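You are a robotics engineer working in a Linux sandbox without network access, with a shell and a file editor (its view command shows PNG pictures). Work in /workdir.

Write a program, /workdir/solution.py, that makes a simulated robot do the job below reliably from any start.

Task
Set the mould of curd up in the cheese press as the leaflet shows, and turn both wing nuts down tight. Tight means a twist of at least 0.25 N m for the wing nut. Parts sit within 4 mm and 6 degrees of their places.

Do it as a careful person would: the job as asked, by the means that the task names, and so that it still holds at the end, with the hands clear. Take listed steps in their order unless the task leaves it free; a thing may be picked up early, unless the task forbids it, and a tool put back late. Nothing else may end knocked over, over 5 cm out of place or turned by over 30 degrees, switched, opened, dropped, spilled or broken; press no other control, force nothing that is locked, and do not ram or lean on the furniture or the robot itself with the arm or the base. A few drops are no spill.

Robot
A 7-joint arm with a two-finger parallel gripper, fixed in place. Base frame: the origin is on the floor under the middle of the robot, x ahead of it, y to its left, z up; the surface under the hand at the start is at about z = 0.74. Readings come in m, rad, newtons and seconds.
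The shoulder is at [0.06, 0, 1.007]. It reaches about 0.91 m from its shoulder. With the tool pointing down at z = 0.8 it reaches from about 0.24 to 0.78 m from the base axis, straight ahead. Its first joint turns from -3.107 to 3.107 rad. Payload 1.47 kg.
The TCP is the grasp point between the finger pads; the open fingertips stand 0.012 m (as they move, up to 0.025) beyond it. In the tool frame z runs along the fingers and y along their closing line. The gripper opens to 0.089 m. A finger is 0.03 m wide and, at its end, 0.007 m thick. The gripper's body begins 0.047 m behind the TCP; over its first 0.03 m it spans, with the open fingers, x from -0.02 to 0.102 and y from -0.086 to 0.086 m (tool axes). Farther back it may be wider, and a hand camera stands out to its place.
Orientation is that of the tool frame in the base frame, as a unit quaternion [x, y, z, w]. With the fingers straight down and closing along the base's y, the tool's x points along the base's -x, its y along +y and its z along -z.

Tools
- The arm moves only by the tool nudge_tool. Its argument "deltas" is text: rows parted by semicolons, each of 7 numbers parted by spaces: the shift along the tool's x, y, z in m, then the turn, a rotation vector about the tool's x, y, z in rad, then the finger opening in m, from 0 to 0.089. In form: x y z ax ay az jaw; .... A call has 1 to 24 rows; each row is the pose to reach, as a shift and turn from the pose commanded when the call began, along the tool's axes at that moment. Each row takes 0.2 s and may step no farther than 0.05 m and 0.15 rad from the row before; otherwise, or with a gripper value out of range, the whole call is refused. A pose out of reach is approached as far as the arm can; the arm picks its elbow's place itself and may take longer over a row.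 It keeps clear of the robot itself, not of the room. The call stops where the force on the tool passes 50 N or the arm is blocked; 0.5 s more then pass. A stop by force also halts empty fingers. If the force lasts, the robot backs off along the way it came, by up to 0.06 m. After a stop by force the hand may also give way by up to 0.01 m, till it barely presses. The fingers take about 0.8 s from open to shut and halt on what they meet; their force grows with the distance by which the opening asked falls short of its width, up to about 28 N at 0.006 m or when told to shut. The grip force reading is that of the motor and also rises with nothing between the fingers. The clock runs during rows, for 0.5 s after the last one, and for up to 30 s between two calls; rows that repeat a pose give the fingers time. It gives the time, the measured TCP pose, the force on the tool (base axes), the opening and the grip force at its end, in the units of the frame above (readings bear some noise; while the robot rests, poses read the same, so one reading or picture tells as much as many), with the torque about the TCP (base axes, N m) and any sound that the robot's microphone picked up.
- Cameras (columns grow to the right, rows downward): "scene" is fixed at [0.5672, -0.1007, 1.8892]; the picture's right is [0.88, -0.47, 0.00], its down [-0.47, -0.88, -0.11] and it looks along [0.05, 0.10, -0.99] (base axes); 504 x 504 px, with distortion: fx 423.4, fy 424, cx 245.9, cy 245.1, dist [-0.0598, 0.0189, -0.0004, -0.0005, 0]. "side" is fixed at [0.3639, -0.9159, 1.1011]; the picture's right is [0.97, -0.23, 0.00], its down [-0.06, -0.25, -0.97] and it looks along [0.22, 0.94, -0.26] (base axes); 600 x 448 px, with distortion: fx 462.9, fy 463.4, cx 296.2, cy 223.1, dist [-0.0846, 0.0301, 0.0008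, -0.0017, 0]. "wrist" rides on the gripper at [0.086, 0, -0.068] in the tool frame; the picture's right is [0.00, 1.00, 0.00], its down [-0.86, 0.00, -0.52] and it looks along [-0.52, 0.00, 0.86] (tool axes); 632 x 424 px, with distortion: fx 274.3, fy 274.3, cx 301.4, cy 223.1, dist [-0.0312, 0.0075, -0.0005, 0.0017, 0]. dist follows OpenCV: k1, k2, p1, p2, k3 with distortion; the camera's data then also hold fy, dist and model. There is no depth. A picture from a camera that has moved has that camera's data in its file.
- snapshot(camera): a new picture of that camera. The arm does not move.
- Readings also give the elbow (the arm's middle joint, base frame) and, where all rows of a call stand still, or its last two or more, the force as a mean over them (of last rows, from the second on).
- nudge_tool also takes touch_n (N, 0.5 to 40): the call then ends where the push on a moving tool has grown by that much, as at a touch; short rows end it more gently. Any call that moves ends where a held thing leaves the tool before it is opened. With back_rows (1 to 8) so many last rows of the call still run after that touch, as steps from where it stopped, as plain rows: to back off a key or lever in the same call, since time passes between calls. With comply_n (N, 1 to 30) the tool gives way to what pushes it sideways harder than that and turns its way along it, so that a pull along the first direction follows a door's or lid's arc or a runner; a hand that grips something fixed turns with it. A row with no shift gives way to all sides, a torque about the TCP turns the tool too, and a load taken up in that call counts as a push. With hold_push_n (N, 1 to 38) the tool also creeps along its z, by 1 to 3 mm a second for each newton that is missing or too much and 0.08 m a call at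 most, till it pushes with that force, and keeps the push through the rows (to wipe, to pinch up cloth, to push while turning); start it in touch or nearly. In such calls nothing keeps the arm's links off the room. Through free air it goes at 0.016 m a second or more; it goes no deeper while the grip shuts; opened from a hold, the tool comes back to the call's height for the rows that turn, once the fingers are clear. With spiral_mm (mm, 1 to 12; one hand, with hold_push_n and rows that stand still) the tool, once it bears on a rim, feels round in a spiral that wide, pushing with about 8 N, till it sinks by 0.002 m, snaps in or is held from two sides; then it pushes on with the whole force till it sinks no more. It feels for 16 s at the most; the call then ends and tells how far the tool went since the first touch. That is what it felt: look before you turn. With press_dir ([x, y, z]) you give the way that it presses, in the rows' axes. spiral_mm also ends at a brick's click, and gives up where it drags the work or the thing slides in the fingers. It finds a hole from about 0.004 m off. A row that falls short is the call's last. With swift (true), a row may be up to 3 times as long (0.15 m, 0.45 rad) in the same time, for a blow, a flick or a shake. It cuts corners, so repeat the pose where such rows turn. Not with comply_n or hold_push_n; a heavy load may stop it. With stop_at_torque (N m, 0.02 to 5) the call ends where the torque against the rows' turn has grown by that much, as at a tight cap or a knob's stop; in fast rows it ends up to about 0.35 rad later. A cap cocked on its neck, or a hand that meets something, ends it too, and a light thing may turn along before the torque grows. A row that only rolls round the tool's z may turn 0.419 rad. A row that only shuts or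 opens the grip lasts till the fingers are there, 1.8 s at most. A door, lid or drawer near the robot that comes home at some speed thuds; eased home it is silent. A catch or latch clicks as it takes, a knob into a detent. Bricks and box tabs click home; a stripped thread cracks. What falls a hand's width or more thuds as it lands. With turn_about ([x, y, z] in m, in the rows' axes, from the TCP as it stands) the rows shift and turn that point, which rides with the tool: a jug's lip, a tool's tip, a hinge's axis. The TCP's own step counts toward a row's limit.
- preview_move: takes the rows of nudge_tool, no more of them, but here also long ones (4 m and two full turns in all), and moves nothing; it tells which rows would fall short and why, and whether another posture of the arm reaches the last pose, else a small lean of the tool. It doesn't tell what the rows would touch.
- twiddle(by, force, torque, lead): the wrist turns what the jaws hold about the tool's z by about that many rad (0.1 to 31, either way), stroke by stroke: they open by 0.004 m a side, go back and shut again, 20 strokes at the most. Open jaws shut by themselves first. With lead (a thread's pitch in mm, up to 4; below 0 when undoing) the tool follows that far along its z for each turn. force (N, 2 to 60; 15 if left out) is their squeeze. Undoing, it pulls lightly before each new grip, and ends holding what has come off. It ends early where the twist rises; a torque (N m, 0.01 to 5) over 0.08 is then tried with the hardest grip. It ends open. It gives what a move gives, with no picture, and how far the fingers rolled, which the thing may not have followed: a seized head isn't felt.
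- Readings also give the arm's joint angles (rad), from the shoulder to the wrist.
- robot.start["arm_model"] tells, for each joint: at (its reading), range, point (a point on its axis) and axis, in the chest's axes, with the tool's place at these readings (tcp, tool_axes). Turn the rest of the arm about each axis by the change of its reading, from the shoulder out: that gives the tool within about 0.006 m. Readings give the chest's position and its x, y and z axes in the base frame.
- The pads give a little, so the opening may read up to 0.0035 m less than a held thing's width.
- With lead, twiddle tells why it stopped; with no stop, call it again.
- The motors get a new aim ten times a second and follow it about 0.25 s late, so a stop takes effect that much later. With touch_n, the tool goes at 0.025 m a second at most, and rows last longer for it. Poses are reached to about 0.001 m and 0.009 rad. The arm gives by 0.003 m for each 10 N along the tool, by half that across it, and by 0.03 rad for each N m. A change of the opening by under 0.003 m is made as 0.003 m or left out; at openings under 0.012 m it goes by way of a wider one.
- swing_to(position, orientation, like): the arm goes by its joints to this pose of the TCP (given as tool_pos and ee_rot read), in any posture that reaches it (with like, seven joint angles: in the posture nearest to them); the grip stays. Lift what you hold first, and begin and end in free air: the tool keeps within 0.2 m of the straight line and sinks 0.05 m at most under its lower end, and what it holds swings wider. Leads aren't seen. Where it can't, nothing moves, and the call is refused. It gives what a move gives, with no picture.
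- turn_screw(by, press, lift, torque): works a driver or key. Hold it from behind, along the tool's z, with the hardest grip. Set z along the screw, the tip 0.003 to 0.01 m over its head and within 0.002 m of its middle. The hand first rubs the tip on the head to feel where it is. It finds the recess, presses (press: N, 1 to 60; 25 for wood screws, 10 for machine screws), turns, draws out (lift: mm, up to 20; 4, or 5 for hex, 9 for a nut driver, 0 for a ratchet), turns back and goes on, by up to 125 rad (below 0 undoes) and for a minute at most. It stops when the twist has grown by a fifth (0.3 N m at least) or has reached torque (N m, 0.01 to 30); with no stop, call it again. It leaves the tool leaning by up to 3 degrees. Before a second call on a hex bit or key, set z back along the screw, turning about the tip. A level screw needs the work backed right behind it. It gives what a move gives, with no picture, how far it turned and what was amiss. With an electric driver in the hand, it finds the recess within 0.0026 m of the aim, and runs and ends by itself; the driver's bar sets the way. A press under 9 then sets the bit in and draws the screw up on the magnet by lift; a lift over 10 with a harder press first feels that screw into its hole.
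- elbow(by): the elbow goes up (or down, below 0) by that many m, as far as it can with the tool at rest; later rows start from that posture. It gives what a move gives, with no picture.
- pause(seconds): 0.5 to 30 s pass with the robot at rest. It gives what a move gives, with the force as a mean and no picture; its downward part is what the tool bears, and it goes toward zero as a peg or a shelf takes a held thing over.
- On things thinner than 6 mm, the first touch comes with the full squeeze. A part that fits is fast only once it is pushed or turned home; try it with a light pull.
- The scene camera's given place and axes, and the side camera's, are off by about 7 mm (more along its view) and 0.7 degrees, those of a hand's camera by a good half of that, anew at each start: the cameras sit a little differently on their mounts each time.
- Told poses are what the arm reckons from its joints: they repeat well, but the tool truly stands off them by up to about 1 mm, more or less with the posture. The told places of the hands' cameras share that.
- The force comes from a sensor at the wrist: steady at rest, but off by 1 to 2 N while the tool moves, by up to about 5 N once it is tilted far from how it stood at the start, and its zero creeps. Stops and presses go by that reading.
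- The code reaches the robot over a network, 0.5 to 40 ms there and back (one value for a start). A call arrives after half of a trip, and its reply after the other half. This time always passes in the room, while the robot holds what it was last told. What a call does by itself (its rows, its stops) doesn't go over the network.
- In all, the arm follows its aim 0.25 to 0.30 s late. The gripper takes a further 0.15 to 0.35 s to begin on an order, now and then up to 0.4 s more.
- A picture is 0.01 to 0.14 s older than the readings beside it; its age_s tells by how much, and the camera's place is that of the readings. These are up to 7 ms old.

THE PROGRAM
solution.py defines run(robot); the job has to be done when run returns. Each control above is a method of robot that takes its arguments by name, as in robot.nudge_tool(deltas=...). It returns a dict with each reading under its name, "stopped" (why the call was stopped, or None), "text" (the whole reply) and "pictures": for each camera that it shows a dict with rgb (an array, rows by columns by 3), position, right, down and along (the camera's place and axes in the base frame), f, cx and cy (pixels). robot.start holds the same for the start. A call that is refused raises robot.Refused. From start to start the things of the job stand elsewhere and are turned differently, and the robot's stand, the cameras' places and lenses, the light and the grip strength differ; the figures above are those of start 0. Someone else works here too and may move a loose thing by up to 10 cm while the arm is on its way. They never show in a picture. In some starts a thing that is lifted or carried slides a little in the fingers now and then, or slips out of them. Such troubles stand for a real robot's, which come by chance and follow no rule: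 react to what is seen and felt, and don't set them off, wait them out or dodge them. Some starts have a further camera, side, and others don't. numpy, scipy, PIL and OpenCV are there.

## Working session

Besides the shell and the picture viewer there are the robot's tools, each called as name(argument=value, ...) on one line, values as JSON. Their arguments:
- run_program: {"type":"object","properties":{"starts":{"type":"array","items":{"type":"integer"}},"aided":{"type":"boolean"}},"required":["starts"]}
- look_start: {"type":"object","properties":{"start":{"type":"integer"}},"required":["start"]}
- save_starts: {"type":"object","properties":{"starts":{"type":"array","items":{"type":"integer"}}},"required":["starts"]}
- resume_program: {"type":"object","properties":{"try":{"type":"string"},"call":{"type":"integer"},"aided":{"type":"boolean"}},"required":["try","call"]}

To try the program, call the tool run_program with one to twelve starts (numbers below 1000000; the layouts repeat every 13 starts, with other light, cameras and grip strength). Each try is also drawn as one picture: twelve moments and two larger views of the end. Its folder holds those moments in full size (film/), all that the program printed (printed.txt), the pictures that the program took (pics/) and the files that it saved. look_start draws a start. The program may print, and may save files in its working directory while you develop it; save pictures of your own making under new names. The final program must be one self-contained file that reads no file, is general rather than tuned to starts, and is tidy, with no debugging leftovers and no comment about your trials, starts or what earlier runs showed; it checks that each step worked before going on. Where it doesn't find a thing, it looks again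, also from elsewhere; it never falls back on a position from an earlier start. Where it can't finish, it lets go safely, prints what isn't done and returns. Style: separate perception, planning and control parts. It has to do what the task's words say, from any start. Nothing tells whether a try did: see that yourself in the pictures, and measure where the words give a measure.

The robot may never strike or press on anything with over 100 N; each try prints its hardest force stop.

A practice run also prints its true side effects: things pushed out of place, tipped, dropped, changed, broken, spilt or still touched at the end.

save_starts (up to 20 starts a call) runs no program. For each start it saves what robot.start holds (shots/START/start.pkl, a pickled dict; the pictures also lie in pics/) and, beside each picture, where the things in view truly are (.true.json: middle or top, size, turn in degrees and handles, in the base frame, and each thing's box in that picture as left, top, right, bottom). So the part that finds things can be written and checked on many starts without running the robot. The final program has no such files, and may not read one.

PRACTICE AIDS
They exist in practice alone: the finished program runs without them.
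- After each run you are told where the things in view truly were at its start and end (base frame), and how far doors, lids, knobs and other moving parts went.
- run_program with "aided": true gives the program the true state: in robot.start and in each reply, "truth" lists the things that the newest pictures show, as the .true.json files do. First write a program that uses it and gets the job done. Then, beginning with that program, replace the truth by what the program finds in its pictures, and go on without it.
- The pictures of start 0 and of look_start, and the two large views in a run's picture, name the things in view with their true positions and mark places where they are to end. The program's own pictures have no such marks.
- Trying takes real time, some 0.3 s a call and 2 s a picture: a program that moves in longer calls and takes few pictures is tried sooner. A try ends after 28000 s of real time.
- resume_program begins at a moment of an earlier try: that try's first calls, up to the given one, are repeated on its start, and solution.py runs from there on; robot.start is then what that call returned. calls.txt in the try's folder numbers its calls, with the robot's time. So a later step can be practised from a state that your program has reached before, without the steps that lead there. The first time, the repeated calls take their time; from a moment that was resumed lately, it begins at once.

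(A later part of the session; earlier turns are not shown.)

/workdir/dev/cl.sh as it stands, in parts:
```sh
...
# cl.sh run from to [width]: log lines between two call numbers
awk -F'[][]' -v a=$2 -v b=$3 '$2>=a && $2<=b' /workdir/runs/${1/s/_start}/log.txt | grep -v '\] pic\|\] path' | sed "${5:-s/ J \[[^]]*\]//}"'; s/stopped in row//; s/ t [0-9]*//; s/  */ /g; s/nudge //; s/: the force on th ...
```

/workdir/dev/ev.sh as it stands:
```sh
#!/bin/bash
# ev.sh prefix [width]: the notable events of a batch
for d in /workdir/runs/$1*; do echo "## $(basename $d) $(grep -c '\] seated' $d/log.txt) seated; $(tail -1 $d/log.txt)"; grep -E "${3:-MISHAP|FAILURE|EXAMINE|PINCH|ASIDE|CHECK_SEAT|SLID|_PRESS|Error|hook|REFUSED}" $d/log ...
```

```bash
cd /workdir/dev; L=/workdir/runs/020_start36/log.txt; grep -E 'stroke|MISHAP|=====|\] turn|_press|seated' $L | awk -F'[][]' '$2>190' | sed 's/  */ /g' | cut -c1-110 | head -130
```

```text
[192] confirm_press 0.85 0.86 d [-0. 0.3 0. ] 0.02 err[ 1. 0.1 -0.5] yaw 0.1
[192] seated spring [-81.9 -0.7 174. ] r[0. 0. 0.]
[192] ===== spring 333
[208] confirm_press 0.70 0.65 d [-0.1 0.4 0. ] 0.08 err[ 0.8 0.5 -0.5] yaw 0.2
[217] confirm_press 0.70 0.71 d [-0.1 -0.2 0. ] -0.07 err[ 0.7 0.4 -0.5] yaw 0.1
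[217] seated spring [ 81.5 1.8 174. ] r[0. 0. 0.]
[217] ===== press bar 365
[229] confirm_press 0.95 0.95 d [ 0.2 -0.2 0. ] -0.09 err[ 0.9 0.2 -0.5] yaw 0.1
[235] confirm_press 0.83 0.83 d [-0.2 0. 0. ] 0.04 err[ 0.8 0.2 -0.5] yaw 0.1
[235] seated press bar [ -0.5 0.3 214. ] r[ 0. 0. -0.2]
[235] ===== washer 396
[253] confirm_press 0.70 0.67 d [0.1 0.1 0. ] -0.00 err[ 0.9 0.3 -0.5] yaw 0.1
[263] confirm_press 0.58 0.65 d [-0.1 0.4 0. ] 0.14 err[ 1.8 -1.3 -0.5] yaw -0.8
[263] seated washer [-82.5 -1.5 230. ] r[0. 0. 0.]
[263] ===== washer 530
[280] confirm_press 0.56 0.59 d [0.2 0.4 0. ] 0.05 err[ 2. -0.9 -0.5] yaw -0.7
[288] confirm_press 0.54 0.57 d [-0.1 -0.1 0. ] 0.01 err[ 1.9 -1. -0.5] yaw -0.7
[288] seated washer [ 82. 0.4 230. ] r[0. 0. 0.]
[288] ===== wing nut 563
[306] confirm_press 0.60 0.66 d [-0.5 0.3 0. ] 0.16 err[ 1.4 -0.8 -0.5] yaw -0.5
[324] stroke -0.082 twist 0.06 z 996.9 [0.2 0.6 0. ]
[328] stroke -0.082 twist 0.05 z 996.1 [0.8 1.2 0. ]
[332] stroke -0.082 twist 0.05 z 995.4 [1. 1.7 0. ]
[336] stroke -0.082 twist 0.06 z 994.6 [1. 2.3 0. ]
[340] stroke -0.082 twist 0.04 z 993.9 [1. 2.7 0. ]
[344] stroke -0.082 twist 0.04 z 993.1 [1. 3.1 0. ]
[348] stroke -0.082 twist 0.03 z 992.4 [1. 3.4 0. ]
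[352] stroke -0.082 twist -0.01 z 991.6 [0.9 3.8 0. ]
[353] ===== wing nut 872
[372] confirm_press 0.19 0.63 d [2.7 2.3 0. ] 0.10 err[ 0. 0.4 -0.5] yaw 0.6
[395] stroke 0.082 twist 0.06 z 997.7 [0.9 3.8 0. ]
[396] MISHAP the fingers met the wing nut 
[398] ===== tighten 1005
[401] confirm_press 0.62 0.61 d [-0.1 -0.3 0. ] -0.04 err[ 1. 1.2 -0.5] yaw 0.5
[401] turn True 16 0.77 err[-0.2 1.8 -1.4] yaw -0.3
[415] stroke -0.082 twist 0.04 z 990.8 [0.9 3.8 0. ]
[416] MISHAP the fingers met the wing nut 
[418] ===== tighten 1101
[421] confirm_press 0.67 0.66 d [-0.1 0.1 0. ] -0.05 err[ 0.9 0.3 -0.5] yaw 0.5
[421] turn True 62 0.58 err[-1.2 0.8 -1.2] yaw -0.9
[427] stroke -0.082 twist 0.02 z 990.6 [0.3 3.2 0. ]
[439] stroke -0.082 twist 0.05 z 989.8 [0.3 3.2 0. ]
[441] MISHAP a move did not end as planned (it fell short) clock: 808.8|tool_pos: [0.6371, -0.0763, 1.0447]|ee
[443] ===== tighten 1221
[446] confirm_press 0.62 0.66 d [-0.6 0.5 0. ] 0.00 err[ 1.3 -1.1 -0.5] yaw 0.5
[446] turn True 15 0.75 err[-0.8 -0.6 -1.2] yaw 0.0
[454] stroke -0.082 twist 0.06 z 989.0 [-0.2 2.6 0. ]
[460] stroke -0.082 twist 0.08 z 988.2 [-0.3 2. 0. ]
[464] confirm_press 0.65 0.63 d [-0.2 0.5 0. ] -0.06 err[ 1.1 -0.6 -0.5] yaw 0.4
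[464] turn True 70 0.58 err[ 0.9 -1. -0.3] yaw 0.1
[470] stroke 0.082 twist -0.02 z 997.4 [-0.3 1.7 0. ]
[476] stroke 0.082 twist 0.05 z 996.6 [-0.6 1.1 0. ]
[480] confirm_press 0.57 0.60 d [-0.3 0.2 0. ] -0.03 err[ 0.8 -0.4 -0.5] yaw 0.4
[480] turn True 17 0.8 err[-1.2 -0. -1.8] yaw -0.5
[490] stroke -0.082 twist 0.46 z 987.4 [-0.6 1.1 0. ]
[494] confirm_press 0.73 0.73 d [-0.1 0.1 0. ] -0.01 err[ 0.7 -0.4 -0.5] yaw 0.4
[494] turn True 18 0.71 err[ 0.4 -0.7 -0.4] yaw -0.4
[502] stroke 0.082 twist 0.19 z 995.8 [-0.5 0.7 0. ]
[514] stroke 0.082 twist 0.08 z 995.2 [-0.5 0.7 0. ]
[518] confirm_press 0.62 0.63 d [-0.1 -0.2 0. ] -0.01 err[ 0.6 -0.6 -0.5] yaw 0.4
[518] turn True 27 0.67 err[-1.3 -0.1 -1.6] yaw -0.6
[526] stroke -0.082 twist 0.48 z 987.3 [-0.5 0.7 0. ]
[529] confirm_press 0.83 0.81 d [0. 0.3 0. ] -0.05 err[ 0.7 -0.2 -0.5] yaw 0.3
[529] turn True 28 0.76 err[ 0.3 -1.6 -0.8] yaw -0.3
[541] stroke 0.082 twist 0.05 z 995.0 [-0.5 0.7 0. ]
[551] stroke 0.082 twist 0.09 z 994.9 [-0.5 0.7 0. ]
[554] confirm_press 0.62 0.62 d [ 0.3 -0.2 0. ] -0.04 err[ 1. -0.4 -0.5] yaw 0.3
[554] turn True 28 0.67 err[-0.8 -0.1 -1.7] yaw -0.4
[562] stroke -0.082 twist 0.5 z 987.2 [-0.5 0.7 0. ]
[565] confirm_press 0.79 0.78 d [-0.1 -0.5 0. ] -0.00 err[ 0.9 -0.9 -0.5] yaw 0.3
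[565] turn True 26 0.65 err[ 0.4 -2.3 -1.1] yaw 0.1
[577] stroke 0.082 twist 0.1 z 994.7 [-0.5 0.7 0. ]
[587] stroke 0.082 twist 0.06 z 994.6 [-0.5 0.7 0. ]
[590] confirm_press 0.62 0.67 d [-0.5 0.5 0. ] -0.03 err[ 0.4 -0.4 -0.5] yaw 0.2
[590] turn True 28 0.72 err[-1.4 -0.1 -1.8] yaw -0.8
[596] stroke -0.082 twist 0.4 z 987.1 [-0.5 0.7 0. ]
[599] confirm_press 0.81 0.83 d [ 0.2 -0.3 0. ] 0.02 err[ 0.6 -0.7 -0.5] yaw 0.3
[599] turn True 26 0.75 err[ 0.1 -2.1 -1.4] yaw -0.0
[611] stroke 0.082 twist 0.06 z 994.5 [-0.5 0.7 0. ]
[621] stroke 0.082 twist -0.01 z 994.4 [-0.5 0.7 0. ]
[624] confirm_press 0.54 0.58 d [-0.2 0.4 0. ] -0.10 err[ 0.4 -0.2 -0.5] yaw 0.2
[624] turn True 28 0.68 err[-0.3 1. -1.9] yaw -0.7
[630] stroke -0.082 twist 0.36 z 987.0 [-0.5 0.7 0. ]
[633] confirm_press 0.39 0.39 d [-0.2 -0.2 0. ] -0.06 err[ 0.2 -0.4 -0.5] yaw 0.1
[633] turn True 26 0.78 err[ 0.5 -1.7 -1.6] yaw 0.7
[645] stroke 0.082 twist 0.14 z 994.3 [-0.5 0.7 0. ]
[655] stroke 0.082 twist 0.08 z 994.3 [-0.5 0.7 0. ]
[658] confirm_press 0.57 0.57 d [-0.1 0.3 0. ] -0.07 err[ 0.1 -0.1 -0.5] yaw 0.0
[658] turn True 28 0.72 err[-0.5 1. -2. ] yaw 0.1
[666] stroke -0.082 twist 0.49 z 986.8 [-0.5 0.7 0. ]
[669] confirm_press 0.53 0.55 d [ 0.3 -0. 0. ] -0.04 err[ 0.4 -0.1 -0.5] yaw 0.0
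[669] turn True 27 0.67 err[ 0.5 -1.4 -1.7] yaw 0.4
[681] stroke 0.082 twist 0.13 z 994.1 [-0.5 0.7 0. ]
[691] stroke 0.082 twist 0.09 z 994.1 [-0.5 0.7 0. ]
[694] confirm_press 0.54 0.62 d [-0. -0.2 0. ] -0.07 err[ 0.4 -0.2 -0.5] yaw -0.1
[694] turn True 28 0.66 err[-0.1 0.8 -2.2] yaw 0.5
[702] stroke -0.082 twist 0.49 z 986.7 [-0.5 0.7 0. ]
[705] confirm_press 0.47 0.47 d [-0. -0.2 0. ] 0.01 err[ 0.4 -0.4 -0.5] yaw -0.1
[705] turn True 27 0.72 err[ 0.4 -1.7 -1.9] yaw 0.2
[717] stroke 0.082 twist 0.15 z 994.0 [-0.5 0.7 0. ]
[727] stroke 0.082 twist 0.09 z 993.9 [-0.5 0.7 0. ]
[730] confirm_press 0.56 0.59 d [-0.1 0. 0. ] -0.04 err[ 0.2 -0.3 -0.5] yaw -0.1
[730] turn True 43 0.7 err[-0.2 0.6 -2.3] yaw -1.0
[742] stroke -0.082 twist 0.2 z 986.6 [-0.5 0.7 0. ]
[749] stroke -0.082 twist 0.43 z 986.5 [-0.5 0.7 0. ]
[752] confirm_press 0.46 0.46 d [-0. -0. 0.] 0.02 err[ 0.2 -0.4 -0.5] yaw -0.1
[752] turn True 28 0.72 err[ 0.2 -1.7 -1.1] yaw 0.0
[764] stroke 0.082 twist 0.1 z 993.8 [-0.5 0.7 0. ]
[774] stroke 0.082 twist 0.14 z 993.8 [-0.5 0.7 0. ]
[777] confirm_press 0.58 0.62 d [-0.2 -0.1 0. ] -0.08 err[ 0. -0.4 -0.5] yaw -0.2
[777] turn True 42 0.63 err[-0.3 0.5 -2.5] yaw -0.3
[789] stroke -0.082 twist 0.22 z 986.4 [-0.5 0.7 0. ]
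[795] stroke -0.082 twist 0.48 z 986.4 [-0.5 0.7 0. ]
[798] confirm_press 0.58 0.59 d [ 0. -0.1 0. ] 0.04 err[ 0. -0.5 -0.5] yaw -0.1
[798] turn True 27 0.7 err[-0. -1.8 -1.2] yaw 0.1
[810] stroke 0.082 twist 0.08 z 993.6 [-0.5 0.7 0. ]
[820] stroke 0.082 twist 0.12 z 993.6 [-0.5 0.7 0. ]
[823] confirm_press 0.57 0.59 d [-0.1 0.3 0. ] -0.04 err[-0. -0.1 -0.5] yaw -0.2
[823] turn True 40 0.7 err[-1.4 0.7 -2.6] yaw -1.4
[835] stroke -0.082 twist 0.23 z 986.2 [-0.5 0.7 0. ]
[841] stroke -0.082 twist 0.44 z 986.2 [-0.5 0.7 0. ]
[844] confirm_press 0.79 0.78 d [-0.2 -0. 0. ] -0.01 err[-0.2 -0.2 -0.5] yaw -0.2
[844] turn True 27 0.76 err[-0.4 -1.5 -1.4] yaw 0.0
[856] stroke 0.082 twist 0.11 z 993.4 [-0.5 0.7 0. ]
[866] stroke 0.082 twist 0.09 z 993.4 [-0.5 0.7 0. ]
[869] confirm_press 0.64 0.59 d [ 0.4 -0.2 0. ] -0.03 err[ 0.1 -0.3 -0.5] yaw -0.2
[869] turn True 40 0.64 err[-1.2 0.5 -2.8] yaw -0.5
[880] stroke -0.082 twist 0.43 z 986.0 [-0.5 0.7 0. ]
[883] confirm_press 0.77 0.80 d [-0.1 0.1 0. ] 0.02 err[ 0.1 -0.2 -0.5] yaw -0.2
[883] turn True 27 0.72 err[-0.1 -1.5 -1.6] yaw -0.5
```

```bash
cd /workdir/dev; L=/workdir/runs/020_start36/log.txt; f(){ awk -F'[][]' -v a=$1 -v b=$2 '$2>=a && $2<=b' $L | grep -E 'nudge|swing' | sed 's/  */ /g; s/nudge //; s/stopped in row//; s/gap.*J/J/; s/: the.*//' | cut -c1-150; }; f 252 262; echo; f 305 336; echo; f 391 396; echo; f 530 541
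```

```text
[252] 19 -> [ 690.2 51.9 1037. ] F [ 0.7 0.1 -0.4] M [-1. 14. -2.] J [ 0. 0.6 0.1 1. -0.1 1.5 -0. ] 
[254] 5 touch=6 -> [ 691.1 51.8 1013.4] F [0.7 0.2 0.2] M [-2. 12. -1.] J [ 0. 0.6 0.1 1.1 -0.1 1.4 -0. ] 
[255] 1 -> [ 691.9 51.8 1014.2] F [ 0.8 0. -0.3] M [ 1. 12. -1.] J [ 0. 0.6 0.1 1.1 -0.1 1.4 -0. ] 
[256] 1 -> [ 691.8 51.8 1013.8] F [0.8 0. 0. ] M [ 1. 13. -1.] J [ 0. 0.6 0.1 1.1 -0.1 1.4 -0. ] 
[257] 1 -> [ 691.8 50.9 1013.5] F [ 0.7 0.1 -0.2] M [-1. 13. -1.] J [ 0. 0.6 0.1 1.1 -0.1 1.5 -0. ] 
[258] 15 touch=4 -> [ 691.5 51.1 1007.8] F [ 0.8 0.3 -0.3] M [-4. 14. -2.] J [ 0. 0.6 0.1 1.1 -0.1 1.4 -0. ] STOP  9
[259] 3 hold_=3 spira=3 -> [689.9 54. 994. ] F [0.8 0.1 0.8] M [-5. 14. 0.] J [ 0. 0.6 0.1 1.2 -0.1 1.4 -0. ] STOP  3: it sank and bears again, or is 
[260] 2 touch=4 -> [689.9 54. 994. ] F [0.8 0.3 2. ] M [-6. 15. -1.] J [ 0. 0.6 0.1 1.2 -0.1 1.4 -0. ] 
[261] 1 -> [689.6 53.8 992.8] F [0.8 0.4 0.8] M [ 0. 14. -1.] J [ 0. 0.6 0.1 1.2 -0.1 1.4 -0. ] 
[262] 4 -> [ 689.3 53.4 1041.7] F [ 0.8 0.3 -0.1] M [-3. 15. -2.] J [ 0. 0.6 0.1 1. -0.1 1.6 -0. ] 

[305] 22 -> [ 691.1 52. 1041.3] F [ 1. 0.5 -0.3] M [-6. 17. -2.] J [-0.1 0.6 0.4 1. -0.2 1.6 -1.5] 
[307] 5 touch=6 -> [ 690.7 52.9 1019.1] F [ 1. 0.6 -0.6] M [-8. 17. -1.] J [-0.2 0.6 0.4 1.1 -0.2 1.5 -1.5] 
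[308] 1 -> [ 690.7 52.9 1018.7] F [ 1. 0.7 -0.6] M [-9. 17. -1.] J [-0.2 0.6 0.4 1.1 -0.2 1.5 -1.5] 
[309] 1 -> [ 690.8 52.9 1018.4] F [ 0.8 0.6 -0.5] M [-9. 15. -2.] J [-0.2 0.6 0.4 1.1 -0.2 1.5 -1.5] 
[310] 22 touch=4 -> [ 689.3 54.3 1013.5] F [ 1.3 3.6 -3. ] M [-3. 19. -5.] J [-0.2 0.6 0.4 1.1 -0.2 1.5 -1.5] STOP  9
[311] 23 hold_=3 -> [ 689.3 52.2 1012.6] F [-3.9 1.3 3.5] M [-5. 20. 4.] J [ 0.1 0.6 -0.1 1.1 0.1 1.5 1.5] 
[312] 3 -> [ 689.3 52.2 1012.6] F [-2.8 1.3 2.4] M [-3. 20. 3.] J [ 0.1 0.6 -0.1 1.1 0.1 1.5 1.5] 
[313] 3 -> [ 689.3 52.2 1012.6] F [-2.7 1.4 1.3] M [-3. 16. 3.] J [ 0.1 0.6 -0.1 1.1 0.1 1.5 1.5] 
[314] 3 -> [ 689.3 52.2 1012.6] F [-2.4 1.4 0. ] M [-4. 13. 2.] J [ 0.1 0.6 -0.1 1.1 0.1 1.5 1.5] 
[315] 3 -> [ 689.3 52.2 1012.6] F [-2.6 1.3 0. ] M [-2. 13. 1.] J [ 0.1 0.6 -0.1 1.1 0.1 1.5 1.5] 
[316] 3 -> [ 689.3 52.2 1012.6] F [-2.2 1.4 -1.1] M [-3. 11. 1.] J [ 0.1 0.6 -0.1 1.1 0.1 1.5 1.5] 
[317] 3 -> [ 689.3 52.2 1012.6] F [-1.7 1.5 -2.4] M [-2. 12. 0.] J [ 0.1 0.6 -0.1 1.1 0.1 1.5 1.5] 
[318] 3 -> [ 689.4 52.2 1012.6] F [-2. 1.4 -3.8] M [-2. 10. -2.] J [ 0.1 0.6 -0.1 1.1 0.1 1.5 1.5] 
[319] 1 -> [ 689.4 52.2 1012.6] F [-2. 1.4 -2.6] M [-2. 15. -1.] J [ 0.1 0.6 -0.1 1.1 0.1 1.5 1.5] 
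[320] 1 -> [ 690.6 52.2 1016.2] F [ 1. 0.5 -0.1] M [-6. 18. -2.] J [ 0.1 0.6 -0.1 1.1 0.1 1.5 1.5] 
[321] 23 -> [ 691.6 50.4 1011.6] F [ 1. 0.5 -0.3] M [-6. 17. -3.] J [-0.1 0.6 0.4 1.1 -0.2 1.4 -1.5] 
[322] 1 -> [ 689.8 50.4 1011.2] F [-5. 0.1 0.9] M [-8. 32. -1.] J [-0.1 0.6 0.4 1.1 -0.2 1.5 -1.5] 
[323] 24 stop_=0.46 -> [ 692.3 57.2 1010.1] F [ 2.6 7.3 -0.3] M [14. 20. 3.] J [ 0.2 0.6 -0.1 1.1 0.1 1.4 1.5] 
[324] 1 -> [ 692.3 57.1 1009.9] F [ 1.1 0.4 -0.1] M [-6. 18. -2.] J [ 0.2 0.6 -0.1 1.1 0.1 1.4 1.5] 
[325] 23 -> [ 691.9 51. 1010.6] F [ 1. 0.4 -0.2] M [-5. 16. -2.] J [-0.1 0.6 0.3 1.1 -0.2 1.4 -1.5] 
[326] 1 -> [ 692.7 51.4 1010.7] F [ 5.5 0.9 -0.2] M [-6. 10. -2.] J [-0.1 0.6 0.3 1.1 -0.2 1.5 -1.5] 
[327] 24 stop_=0.48 -> [ 692.7 56.7 1009.6] F [ 5.6 6. -0.1] M [ 8. 22. 3.] J [ 0.2 0.6 -0.2 1.1 0.1 1.4 1.5] 
[328] 1 -> [ 692.7 56.5 1009.6] F [ 1.2 0.6 -0.1] M [-9. 19. -3.] J [ 0.2 0.6 -0.2 1.1 0.1 1.4 1.5] 
[329] 23 -> [ 692.9 51.8 1009.9] F [ 0.8 1. -0.3] M [-12. 15. -3.] J [-0.1 0.6 0.3 1.1 -0.2 1.4 -1.5] 
[330] 1 -> [ 693.2 52.2 1009.7] F [ 1.5 0.7 -0.5] M [-7. 21. -2.] J [-0.1 0.6 0.3 1.1 -0.2 1.4 -1.5] 
[331] 24 stop_=0.47 -> [ 692.8 56.3 1008.8] F [ 1.7 4.4 -0.3] M [10. 20. 2.] J [ 0.2 0.6 -0.2 1.1 0.1 1.4 1.5] 
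[332] 1 -> [ 692.8 56.1 1008.9] F [ 1. 0.4 -0.3] M [-5. 17. -3.] J [ 0.2 0.6 -0.2 1.1 0.1 1.5 1.5] 
[333] 23 -> [ 692.6 52.9 1009.2] F [ 1. 0.4 -0.5] M [-6. 18. -3.] J [-0.1 0.6 0.3 1.1 -0.2 1.4 -1.5] 
[334] 1 -> [ 692.8 52.2 1009. ] F [ 1.4 0.4 -0.4] M [-4. 20. -1.] J [-0.1 0.6 0.3 1.1 -0.2 1.4 -1.5] 
[335] 24 stop_=0.46 -> [ 692.8 56.1 1008.3] F [ 1.1 4.3 -0.5] M [ 6. 24. 3.] J [ 0.2 0.6 -0.2 1.1 0.1 1.4 1.5] 
[336] 1 -> [ 692.9 56. 1008.4] F [ 1.3 0.3 -0.5] M [-4. 20. -1.] J [ 0.2 0.6 -0.2 1.1 0.1 1.4 1.5] 

[391] 3 -> [ 629. -99.3 1013.4] F [-4.8 -6.3 -0.7] M [-21. 33. 3.] J [-0. 0.4 -0.2 1.4 0.1 1.3 1.6] 
[392] 3 -> [ 629. -99.3 1013.4] F [-4.7 -6.4 -0.7] M [-21. 33. 4.] J [-0. 0.4 -0.2 1.4 0.1 1.3 1.6] 
[393] 3 -> [ 629. -99.6 1013.2] F [-5.4 -5.8 -0.7] M [-18. 34. 3.] J [-0. 0.4 -0.2 1.4 0.1 1.3 1.6] 
[394] 3 -> [ 629. -99.5 1013.2] F [-4.9 -6.6 -0.7] M [-17. 34. 4.] J [-0. 0.4 -0.2 1.4 0.1 1.3 1.6] 
[395] 1 -> [ 628.2 -101.4 1010.8] F [ 1.1 0.6 -0.5] M [-9. 17. -2.] J [-0. 0.4 -0.2 1.5 0.1 1.3 1.6] 
[396] 23 -> [ 633.9 -86.8 1010.9] F [ 1.2 0.3 -0.5] M [-4. 20. -2.] J [-0.3 0.4 0.2 1.4 -0.1 1.3 -1.5] 

[530] 23 -> [ 627.7 -95. 1039.7] F [0.6 0.4 0.1] M [-5. 10. -3.] J [-0.1 0.3 -0.1 1.4 0. 1.4 0.6] 
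[531] 7 touch=6 -> [ 627.6 -94.9 1009.7] F [0.7 0.5 0.4] M [-7. 14. -3.] J [-0.1 0.3 -0.1 1.5 0. 1.3 0.6] 
[532] 1 -> [ 627.5 -95. 1009.8] F [0.7 0.5 0.3] M [-6. 14. -3.] J [-0.1 0.3 -0.1 1.5 0. 1.3 0.6] 
[533] 1 -> [ 627.5 -95.1 1009.8] F [-1.7 -0.6 0.7] M [-3. 13. 1.] J [-0.1 0.3 -0.1 1.5 0. 1.3 0.6] 
[534] 21 stop_=0.44 -> [ 628. -94.8 1009.7] F [0.5 0.2 0.4] M [-6. 8. -4.] J [-0. 0.4 -0.2 1.5 0.1 1.3 1.3] STOP  18
[535] 3 -> [ 628. -94.8 1009.7] F [0.5 0. 0.3] M [4. 6. 6.] J [-0. 0.4 -0.2 1.5 0.1 1.3 1.3] 
[536] 3 -> [ 628. -94.8 1009.7] F [0.6 0.2 0.3] M [4. 6. 7.] J [-0. 0.4 -0.2 1.5 0.1 1.3 1.3] 
[537] 3 -> [ 628. -94.8 1009.7] F [0.8 0.5 0.3] M [-6. 10. 9.] J [-0. 0.4 -0.2 1.5 0.1 1.3 1.3] 
[538] 3 -> [ 628. -94.8 1009.7] F [0.7 0.4 0.3] M [-11. 12. 8.] J [-0. 0.4 -0.2 1.5 0.1 1.3 1.3] 
[539] 3 -> [ 628. -94.8 1009.7] F [0.3 0.2 0.4] M [-7. 8. 4.] J [-0. 0.4 -0.2 1.5 0.1 1.3 1.3] 
[540] 3 -> [ 628. -94.8 1009.7] F [0.4 0.2 0.3] M [-6. 8. 2.] J [-0. 0.4 -0.2 1.5 0.1 1.3 1.3] 
[541] 1 -> [ 627.9 -94.9 1009.6] F [0.4 0.2 0.3] M [-2. 8. -4.] J [-0. 0.4 -0.2 1.5 0.1 1.3 1.3] 
```

```bash
cd /workdir/dev; L=/workdir/runs/020_start36/log.txt; f(){ awk -F'[][]' -v a=$1 -v b=$2 '$2>=a && $2<=b' $L | grep -E 'nudge|swing' | sed 's/  */ /g; s/nudge //; s/stopped in row//; s/ t [0-9]* J/ J/; s/: the.*//' | cut -c1-150; }; f 349 354; echo; f 373 390; echo;  f 395 408; echo; f 414 422; echo; f 438 445
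```

```text
[349] 23 -> [ 692.6 54.5 1005.5] F [ 1. 0.4 -0.5] M [-6. 16. -3.] gap 64.0 J [-0.1 0.6 0.3 1.1 -0.2 1.4 -1.5] 
[350] 1 -> [ 692.9 54.3 1005.7] F [ 1. 0.4 -0.4] M [-6. 18. -2.] gap 20.3 J [-0.1 0.6 0.3 1.1 -0.2 1.4 -1.5] 
[351] 24 stop_=0.47 -> [ 692.9 54.7 1004.8] F [ 0.9 3. -0.4] M [-6. 20. -4.] gap 20.3 J [ 0.2 0.6 -0.2 1.1 0.1 1.4 1.5] 
[352] 1 -> [ 693. 53.9 1005.3] F [ 1. 0.4 -0.5] M [-6. 17. -1.] gap 64.4 J [ 0.2 0.6 -0.2 1.1 0.1 1.4 1.5] 
[353] 2 -> [ 692.9 53.6 1034.5] F [ 1.2 0.7 -0.6] M [-9. 20. -2.] gap 64.4 J [ 0.2 0.6 -0.2 1. 0.1 1.5 1.5] 
[354] 1 -> [ 693. 54. 1035.2] F [ 1.1 0.4 -0.4] M [-6. 19. -2.] gap 37.1 J [ 0.2 0.6 -0.2 1. 0.1 1.5 1.5] 

[373] 5 touch=6 -> [ 629.8 -96.8 1018. ] F [ 1.2 0.7 -1. ] M [-8. 20. -2.] gap 20.7 J [-0.4 0.4 0.3 1.4 -0.1 1.4 -1.5] 
[374] 1 -> [ 629.9 -97.6 1018. ] F [ 1.3 0.5 -1.1] M [-7. 20. -1.] gap 20.7 J [-0.4 0.4 0.3 1.4 -0.1 1.4 -1.5] 
[375] 1 -> [ 630.9 -97.4 1017.9] F [ 1.2 0.5 -1.1] M [-6. 19. -1.] gap 20.7 J [-0.4 0.4 0.3 1.4 -0.1 1.4 -1.5] 
[376] 1 -> [ 630.8 -97.4 1018. ] F [ 1.3 0.3 -1.2] M [-3. 20. -2.] gap 20.7 J [-0.4 0.4 0.3 1.4 -0.1 1.4 -1.5] 
[377] 22 touch=4 -> [ 630.4 -97.2 1013.3] F [ 1.4 0.7 -0.1] M [-9. 22. 0.] gap 20.7 J [-0.4 0.4 0.3 1.4 -0.1 1.3 -1.5] STOP  15
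[378] 23 hold_=3 -> [ 630.3 -97.5 1012.7] F [0.5 0.5 2.6] M [-7. 11. 0.] gap 20.7 J [-0.1 0.4 -0.1 1.4 0.1 1.3 1.5] 
[379] 3 -> [ 630.4 -97.5 1012.7] F [0.5 0.5 1.8] M [-7. 10. -5.] gap 20.7 J [-0.1 0.4 -0.1 1.4 0.1 1.3 1.5] 
[380] 3 -> [ 630.4 -97.4 1012.7] F [ 0.7 0.6 -0.1] M [-9. 7. -5.] gap 20.7 J [-0.1 0.4 -0.1 1.4 0.1 1.3 1.5] 
[381] 3 -> [ 630.4 -97.4 1012.7] F [ 0.3 0.6 -0.6] M [-9. 6. -3.] gap 20.7 J [-0.1 0.4 -0.1 1.4 0.1 1.3 1.5] 
[382] 3 -> [ 630.4 -97.4 1012.7] F [ 0.4 0.6 -3.1] M [-9. 5. -2.] gap 20.7 J [-0.1 0.4 -0.1 1.4 0.1 1.3 1.5] 
[383] 3 -> [ 630.4 -97.4 1012.7] F [ 0.5 0.6 -5.8] M [-10. 8. -1.] gap 20.7 J [-0.1 0.4 -0.1 1.4 0.1 1.3 1.5] 
[384] 1 -> [ 630.4 -97.4 1012.7] F [-0.1 0.7 -4.5] M [-9. 12. 0.] gap 20.7 J [-0.1 0.4 -0.1 1.4 0.1 1.3 1.5] 
[385] 1 -> [ 630.4 -97.4 1013.7] F [ 1. 0.6 -0.5] M [-7. 16. -2.] gap 63.6 J [-0.1 0.4 -0.1 1.4 0.1 1.3 1.5] 
[386] 23 -> [ 631.7 -93.2 1012.5] F [ 0.8 0.6 -0.5] M [-8. 15. -2.] gap 63.6 J [-0.4 0.4 0.2 1.4 -0.1 1.3 -1.5] 
[387] 1 -> [ 631.1 -93.5 1012.5] F [ 0.5 0.8 -0.6] M [-9. 13. -1.] gap 20.7 J [-0.4 0.4 0.2 1.4 -0.1 1.3 -1.5] 
[388] 24 stop_=0.47 -> [ 628.8 -99.6 1013.3] F [-4.9 -6.1 -0.8] M [-18. 35. 5.] gap 20.7 J [-0. 0.4 -0.2 1.4 0.1 1.3 1.5] 
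[389] 3 -> [ 628.8 -99.7 1013.2] F [-4.7 -6.3 -0.8] M [-18. 36. 4.] gap 20.7 J [-0. 0.4 -0.2 1.4 0.1 1.3 1.5] 
[390] 3 -> [ 628.9 -99.6 1013.2] F [-5.7 -6.3 -0.6] M [-18. 34. 4.] gap 20.7 J [-0. 0.4 -0.2 1.4 0.1 1.3 1.6] 

[395] 1 -> [ 628.2 -101.4 1010.8] F [ 1.1 0.6 -0.5] M [-9. 17. -2.] gap 63.6 J [-0. 0.4 -0.2 1.5 0.1 1.3 1.6] 
[396] 23 -> [ 633.9 -86.8 1010.9] F [ 1.2 0.3 -0.5] M [-4. 20. -2.] gap 63.6 J [-0.3 0.4 0.2 1.4 -0.1 1.3 -1.5] 
[397] 1 -> [ 633.9 -86.8 1010.7] F [ 1.1 0.4 -0.8] M [-3. 19. -3.] gap 75.7 J [-0.3 0.4 0.2 1.4 -0.1 1.3 -1.5] 
[398] 4 touch=20 -> [ 633.8 -86.6 1031.3] F [ 1. 0.4 -0.6] M [-6. 17. -2.] gap 75.7 J [-0.3 0.4 0.2 1.4 -0.1 1.4 -1.5] 
[399] 7 -> [ 693.7 58.8 1040.7] F [ 1. 0.4 -0.5] M [-5. 16. -2.] gap 75.7 J [-0.1 0.7 0.3 0.9 -0.2 1.6 -1.5] 
[400] 1 -> [ 694.5 58.8 1040.4] F [ 0.8 0.6 -0.6] M [-9. 14. -1.] gap 63.6 J [-0.1 0.7 0.3 0.9 -0.2 1.6 -1.5] 
[402] 3 -> [ 694.4 58.8 1035.5] F [ 0.7 0.2 -0.5] M [-2. 12. -1.] gap 63.6 J [-0.1 0.7 0.3 0.9 -0.2 1.6 -1.8] 
[403] 7 touch=6 -> [ 694.5 57.9 1006. ] F [ 1. 0.5 -0.4] M [-7. 17. -2.] gap 63.6 J [-0.1 0.6 0.3 1.1 -0.2 1.5 -1.8] 
[404] 1 -> [ 694.4 58. 1005.9] F [ 1. 0.6 -0.5] M [-9. 17. -2.] gap 63.6 J [-0.1 0.6 0.3 1.1 -0.2 1.5 -1.8] 
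[405] 1 -> [ 691.8 56.7 1006. ] F [-6.9 -2. 1. ] M [-10. 28. -4.] gap 20.7 J [-0.1 0.6 0.3 1.1 -0.2 1.5 -1.7] 
[406] 23 stop_=0.5 -> [ 695.7 56.3 1005.4] F [ 4.8 -2.7 -0.4] M [-6. 16. 4.] gap 20.7 J [-0. 0.6 0.2 1.1 -0.1 1.4 -0.7] 
[407] 22 stop_=0.42 -> [ 695. 52.9 1005.4] F [ 3.6 -7.3 -0.6] M [-16. 14. 3.] gap 20.3 J [ 0.1 0.6 -0. 1.1 0. 1.4 0.4] 
[408] 22 stop_=0.43 -> [ 693. 51.9 1005.1] F [-2. -8.4 -0.1] M [-22. 29. 3.] gap 20.3 J [ 0.2 0.6 -0.2 1.1 0.1 1.5 1.5] 

[414] 3 -> [ 693.1 52. 1005. ] F [-2.3 -7.8 -0.2] M [-27. 11. 2.] gap 20.3 J [ 0.2 0.6 -0.2 1.1 0.1 1.5 1.6] 
[415] 1 -> [ 692.8 51.3 1005. ] F [ 1.1 0.4 -0.6] M [-5. 18. -1.] gap 63.6 J [ 0.2 0.6 -0.2 1.1 0.1 1.5 1.6] 
[416] 23 -> [ 695.2 64.3 1005.5] F [ 0.6 0.4 -0.5] M [-4. 10. -2.] gap 63.6 J [-0.1 0.6 0.3 1.1 -0.2 1.5 -1.5] 
[417] 1 -> [ 695.2 64.5 1005.5] F [ 0.9 0.2 -0.6] M [-2. 16. -2.] gap 75.7 J [-0.1 0.6 0.3 1.1 -0.2 1.5 -1.5] 
[418] 4 touch=20 -> [ 695.3 64.4 1024.4] F [ 1. 0.2 -0.6] M [-2. 17. -3.] gap 75.7 J [-0.1 0.7 0.3 1. -0.2 1.5 -1.5] 
[419] 1 -> [ 693.6 59. 1039.3] F [ 0.8 0.6 -0.1] M [-8. 13. -1.] gap 75.7 J [-0.1 0.7 0.3 0.9 -0.2 1.6 -1.5] 
[420] 1 -> [ 693.5 59. 1039.4] F [ 1. 0.5 -0.3] M [-6. 17. -2.] gap 63.6 J [-0.1 0.7 0.3 0.9 -0.2 1.6 -1.5] 
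[422] 18 -> [ 693.7 58.7 1035.2] F [ 0.7 0.5 -0.5] M [-6. 13. -2.] gap 63.6 J [ 0.1 0.6 -0. 1. 0. 1.5 0.5] 

[438] 3 -> [ 691.8 51.8 1003.3] F [-4.3 -6.1 -0.3] M [-22. 30. 4.] gap 20.3 J [ 0.2 0.6 -0.2 1.1 0.1 1.4 1.6] 
[439] 1 -> [ 691.8 52.1 1003.3] F [ 0.9 0.5 -0.3] M [-7. 15. -2.] gap 64.4 J [ 0.2 0.6 -0.2 1.1 0.1 1.4 1.6] 
[440] 3 -> [ 692.4 57.3 1038.7] F [ 0.7 0.4 -0.4] M [-5. 11. -2.] gap 64.4 J [ 0.2 0.6 -0.2 1. 0.1 1.6 1.6] 
[441] 24 -> [ 637.1 -76.3 1044.7] F [ 0.7 0.4 -0.7] M [-5. 12. -3.] gap 64.4 J [-0.2 0.4 0.1 1.3 -0. 1.4 -1.3] 
[442] 1 -> [ 637.4 -76.3 1045.2] F [ 0.7 0.5 -0.3] M [-8. 12. -2.] gap 76.4 J [-0.2 0.4 0.1 1.3 -0. 1.4 -1.3] 
[443] 4 touch=20 -> [ 637.2 -76.4 1065.6] F [ 0.8 0.5 -0.2] M [-8. 13. -4.] gap 76.4 J [-0.2 0.4 0.1 1.3 -0. 1.5 -1.3] 
[444] 7 -> [ 693.5 57.2 1040.3] F [0.7 0.2 0.3] M [-3. 13. -2.] gap 76.4 J [-0. 0.6 0.2 0.9 -0.1 1.6 -1.5] 
[445] 1 -> [ 693.6 57.7 1039.7] F [0.7 0.3 0. ] M [-5. 12. -2.] gap 64.4 J [-0. 0.6 0.2 0.9 -0.1 1.6 -1.5] 
```

```bash
cd /workdir/runs; grep -rhi -E "reach|short" --include=log.txt --include=printed.txt . | grep -v 'MISHAP\|Trying again' | sed 's/.*STOP/STOP/; s/[0-9.]\+/N/g' | cut -c1-220 | sort | uniq -c | sort -rn | head -8; echo; grep -rh STOP --include=log.txt 01[5-9]* 020* | sed 's/.*STOP/STOP/; s/[0-9.]\+/N/g' | cut -c1-58 | sort | uniq -c | sort -rn | head -20
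```

```text
      7 [N] skip the arm was stopped on its way (it fell short)
      2 Not done: the arm was stopped on its way (it fell short)N
      1 would fall short: row N, N (row N: the arm is stretched; short by N m and N rad; no clear posture reaches the last pose from here)
      1 [N] STROKE (N, N) foot-top -N turned N M -N -N F [-N -N  N] out of reach

    279 STOP stopped in row N: the force on the tool changed by as
    103 STOP stopped in row N: the torque grew by the amount asked
     37 STOP stopped in row N: the held thing left the tool; the c
      8 STOP stopped in row N: it sank and bears again, or is held
      1 STOP stopped in row N: the arm was blocked; the commanded 
```

```bash
cd /workdir/dev; ./ev.sh 020_start3[01] 140 'MISHAP|FAILURE|EXAMINE|PINCH|ASIDE|CHECK_SEAT|SLID|_PRESS|MOVED|Error|hook|REFUSED' 40 | sed 's/a move did not end as planned//'; ./ev.sh 020_start28 140; grep -c CHECK_SEAT /workdir/runs/020*/log.txt
```

```text
## 020_start30 11 seated; [803] cpu 211 real 2192
[221] SLID press bar [0.7 0.1 3.3] [ 0. 3. -0.] 0.27 0.68 0.68 0.44 0.28 err[ 0.2 -0.1 -0.2] yaw 0.4 TILT 3
[289] MISHAP  ( 14: the held thing left the tool) 
[300] EXAMINE pic 68 fallen True lean 90 [ 493.9 -203.9 750.4] err[ 0.9 0.1 -0.6] yaw -0.8 TILT 90 0.66 0.81 0.83 4s
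[302] PINCH wing nut ('tilt 0 roll -0.9 bend 0.6 spare 244', 0.022, [0.0, -0.0], ([ 0. , 1.5, 17. ])) 0.1s
[312] MISHAP the wing nut did not come up 
[323] EXAMINE pic 73 fallen True lean 91 [ 494.3 -205.9 750.9] err[ 1.3 0.1 -0.1] yaw 0.2 TILT 90 0.79 0.81 0.77 4s
[323] PINCH wing nut ('tilt -15 roll -2.2 bend 0.4 spare 216', 0.051, [1.13, 1.68], ([-5.3, -0. , 16.9])) 0.1s
[331] ASIDE ('tilt 65 roll 1.1 bend 1.1 spare 241', ([ 483.8, -210.5, 767.2]), 12) 1.4s
[347] EXAMINE pic 78 fallen False lean 0 [ 489.8 -199.9 752.6] err[-0.2 0.1 -0.4] yaw -0.6 0.65 0.83 0.78 5s
[363] MISHAP  ( 8: the held thing left the tool) 
[374] EXAMINE pic 85 fallen False lean 0 [459.6 -92.8 752.6] err[ 0.6 0.2 -0.4] yaw 0.6 0.63 0.86 0.74 5s
[389] MISHAP the wing nut did not come up 
[400] EXAMINE pic 92 fallen True lean 123 [432.9 -61.3 749.9] err[ 0.9 -1.3 -0.1] yaw 0.3 TILT 124 0.79 0.86 0.68 5s
[400] PINCH wing nut ('tilt -28 roll 2.2 bend 0.4 spare 127', 0.051, [1.13, 1.41], ([-0.5, -0. , 20.1])) 0.1s
[407] MISHAP the wing nut did not come up 
[419] EXAMINE pic 97 fallen True lean 89 [438.2 -61.6 750.4] err[ 1.2 -0.6 0.4] yaw 0.8 TILT 90 0.77 0.78 0.74 4s
[419] PINCH wing nut ('tilt 0 roll 2.2 bend 0.4 spare 147', 0.051, [1.13, 1.52], ([-10.5, -0. , 12.1])) 0.1s
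[429] ASIDE ('tilt 65 roll -1.1 bend 1.1 spare 194', ([ 441.1, -167. , 770.4]), 24) 0.7s
[445] EXAMINE pic 102 fallen False lean 0 [ 440.6 -165.1 752.6] err[-0.4 -0.1 -0.4] yaw 0.4 0.66 0.88 0.67 4s
[461] MISHAP  ( 8: the held thing left the tool) 
[472] EXAMINE pic 109 fallen True lean 90 [445.3 -57.1 750.5] err[ 1.3 -1.1 -0.5] yaw 0.5 TILT 90 0.81 0.82 0.66 4s
[472] PINCH wing nut ('tilt 0 roll 1.1 bend 0.4 spare 161', 0.022, [0.0, -0.0], ([ 0. , -1.5, 17. ])) 0.1s
[479] ASIDE ('tilt 0 roll -0.5 bend 0.7 spare 185', ([ 558.5, -205.9, 768. ]), 90) 0.1s
[492] EXAMINE pic 114 fallen True lean 89 [ 561.5 -206.9 751.1] err[-0.5 0.1 0.1] yaw -0.6 TILT 90 0.80 0.79 0.82 5s
[492] PINCH wing nut ('tilt 0 roll 0.8 bend 0.7 spare 180', 0.051, [1.13, 1.53], ([-5.5, 0. , 14.6])) 0.4s
[499] ASIDE ('tilt 65 roll 1.1 bend 1.1 spare 206', ([ 551. , -211.4, 767.2]), 23) 1.4s
[514] EXAMINE pic 119 fallen False lean 0 [ 557.1 -212.7 752.6] err[ 0.1 0.3 -0.4] yaw -0.1 0.64 0.92 0.77 5s
[531] MISHAP  ( 5: the held thing left the tool) 
[542] EXAMINE pic 126 fallen False lean 0 [629.8 152.8 752.6] err[ 0.8 -0.2 -0.4] yaw 0.3 0.53 0.86 0.72 4s
[618] MISHAP  ( 13: the held thing left the tool) 
[629] EXAMINE pic 137 fallen True lean 15 [ 614.6 -269. 754.9] err[ 0.6 -0. -1.1] yaw -0.7 TILT 15 0.73 0.71 0.74 4s
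[629] PINCH wing nut ('tilt 0 roll -0.4 bend 0.8 spare 116', 0.021, [-0.26, 1.8], ([ 8.8, 0. , 15.6])) 0.1s
[636] ASIDE ('tilt -15 roll 0.0 bend 1.1 spare 123', ([ 555.3, -203. , 769.8]), 0) 0.1s
[649] EXAMINE pic 142 fallen False lean 0 [ 559.4 -205.1 752.6] err[ 0.4 -0.1 -0.4] yaw 0.1 0.61 0.89 0.88 4s
[802] CHECK_SEAT whey cup True
## 020_start31 11 seated; [570] cpu 74 real 1535
[178] SLID spring [-4. 0.1 5.8] [-0. 0.1 -0. ] 0.28 0.32 0.49 0.51 0.39 err[-1.2 0.2 -7.7]
[245] MISHAP the washer was not between the fingers 
[256] EXAMINE pic 57 fallen False lean 0 [723.8 20.5 752.1] err[-0.2 -0.5 0.1] 0.80 1.00 0.86 2s
[264] MISHAP the fingers met something at the washer 
[275] EXAMINE pic 62 fallen False lean 0 [724.6 20.7 752.1] err[ 0.6 -0.3 0.1] 0.80 1.00 0.84 3s
[283] MISHAP the fingers met something at the washer 
[294] EXAMINE pic 67 fallen False lean 0 [725.1 20.8 752.1] err[ 0.1 -0.2 0.1] 0.82 1.00 0.85 2s
[302] MISHAP the fingers met something at the washer 
[313] EXAMINE pic 72 fallen False lean 0 [725.8 20.8 752.1] err[ 0.8 -0.2 0.1] 0.79 1.00 0.83 2s
[321] MISHAP the fingers met something at the washer 
[332] EXAMINE pic 77 fallen False lean 0 [726.1 20.6 752.1] err[ 0.1 -0.4 0.1] 0.85 1.00 0.84 2s
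## 020_start28 11 seated; [510] cpu 58 real 1350
[125] MISHAP a move did not end as planned ( 7: the held thing left the tool) 
[136] EXAMINE pic 33 fallen False lean 0 [451.6 414. 762.8] err[-1.3 1. -1.2] 0.94 0.85 0.98 3s
[146] MISHAP the pusher block did not come up 
[157] EXAMINE pic 40 fallen False lean 0 [450.2 424.8 762.8] err[-1.6 1.8 -1.2] 0.96 0.91 0.98 3s
[509] CHECK_SEAT whey cup True
/workdir/runs/020_start27/log.txt:1
/workdir/runs/020_start28/log.txt:1
/workdir/runs/020_start29/log.txt:0
/workdir/runs/020_start30/log.txt:1
/workdir/runs/020_start31/log.txt:0
/workdir/runs/020_start32/log.txt:0
/workdir/runs/020_start33/log.txt:1
/workdir/runs/020_start34/log.txt:0
/workdir/runs/020_start35/log.txt:0
/workdir/runs/020_start36/log.txt:0
```

```bash
cd /workdir/dev; cat show2.py | head -30; python show2.py 1 2 020s31:57 020s30:137
```

```text
# show2.py scale cols run:idx[b][@x0,y0,x1,y1] ...
from lib import *
sc=float(sys.argv[1]); ims=[]; C={}
for a in sys.argv[3:]:
    a,_,crop=a.partition('@'); run,i=a.split(':'); bare=i.endswith('b'); i=int(i.rstrip('b'))
    run=run.replace('s','_start'); R=C.setdefault(run,None) or rec(run); C[run]=R
    eye,pic,things,load=unpack(R[i])
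    im=draw(eye,pic,[] if bare else things,sc)
    if load and not bare: draw(eye,pic,[load],sc,im,(0,255,0))
    if crop: x0,y0,x1,y1=[int(int(v)*sc) for v in crop.split(',')]; im=im[y0:y1,x0:x1].copy()
    cv2.putText(im,a,(5,18),0,0.6,(0,255,255),2); ims.append(im)
sheet(ims,'/workdir/view/a.png',cols=int(sys.argv[2]))
```

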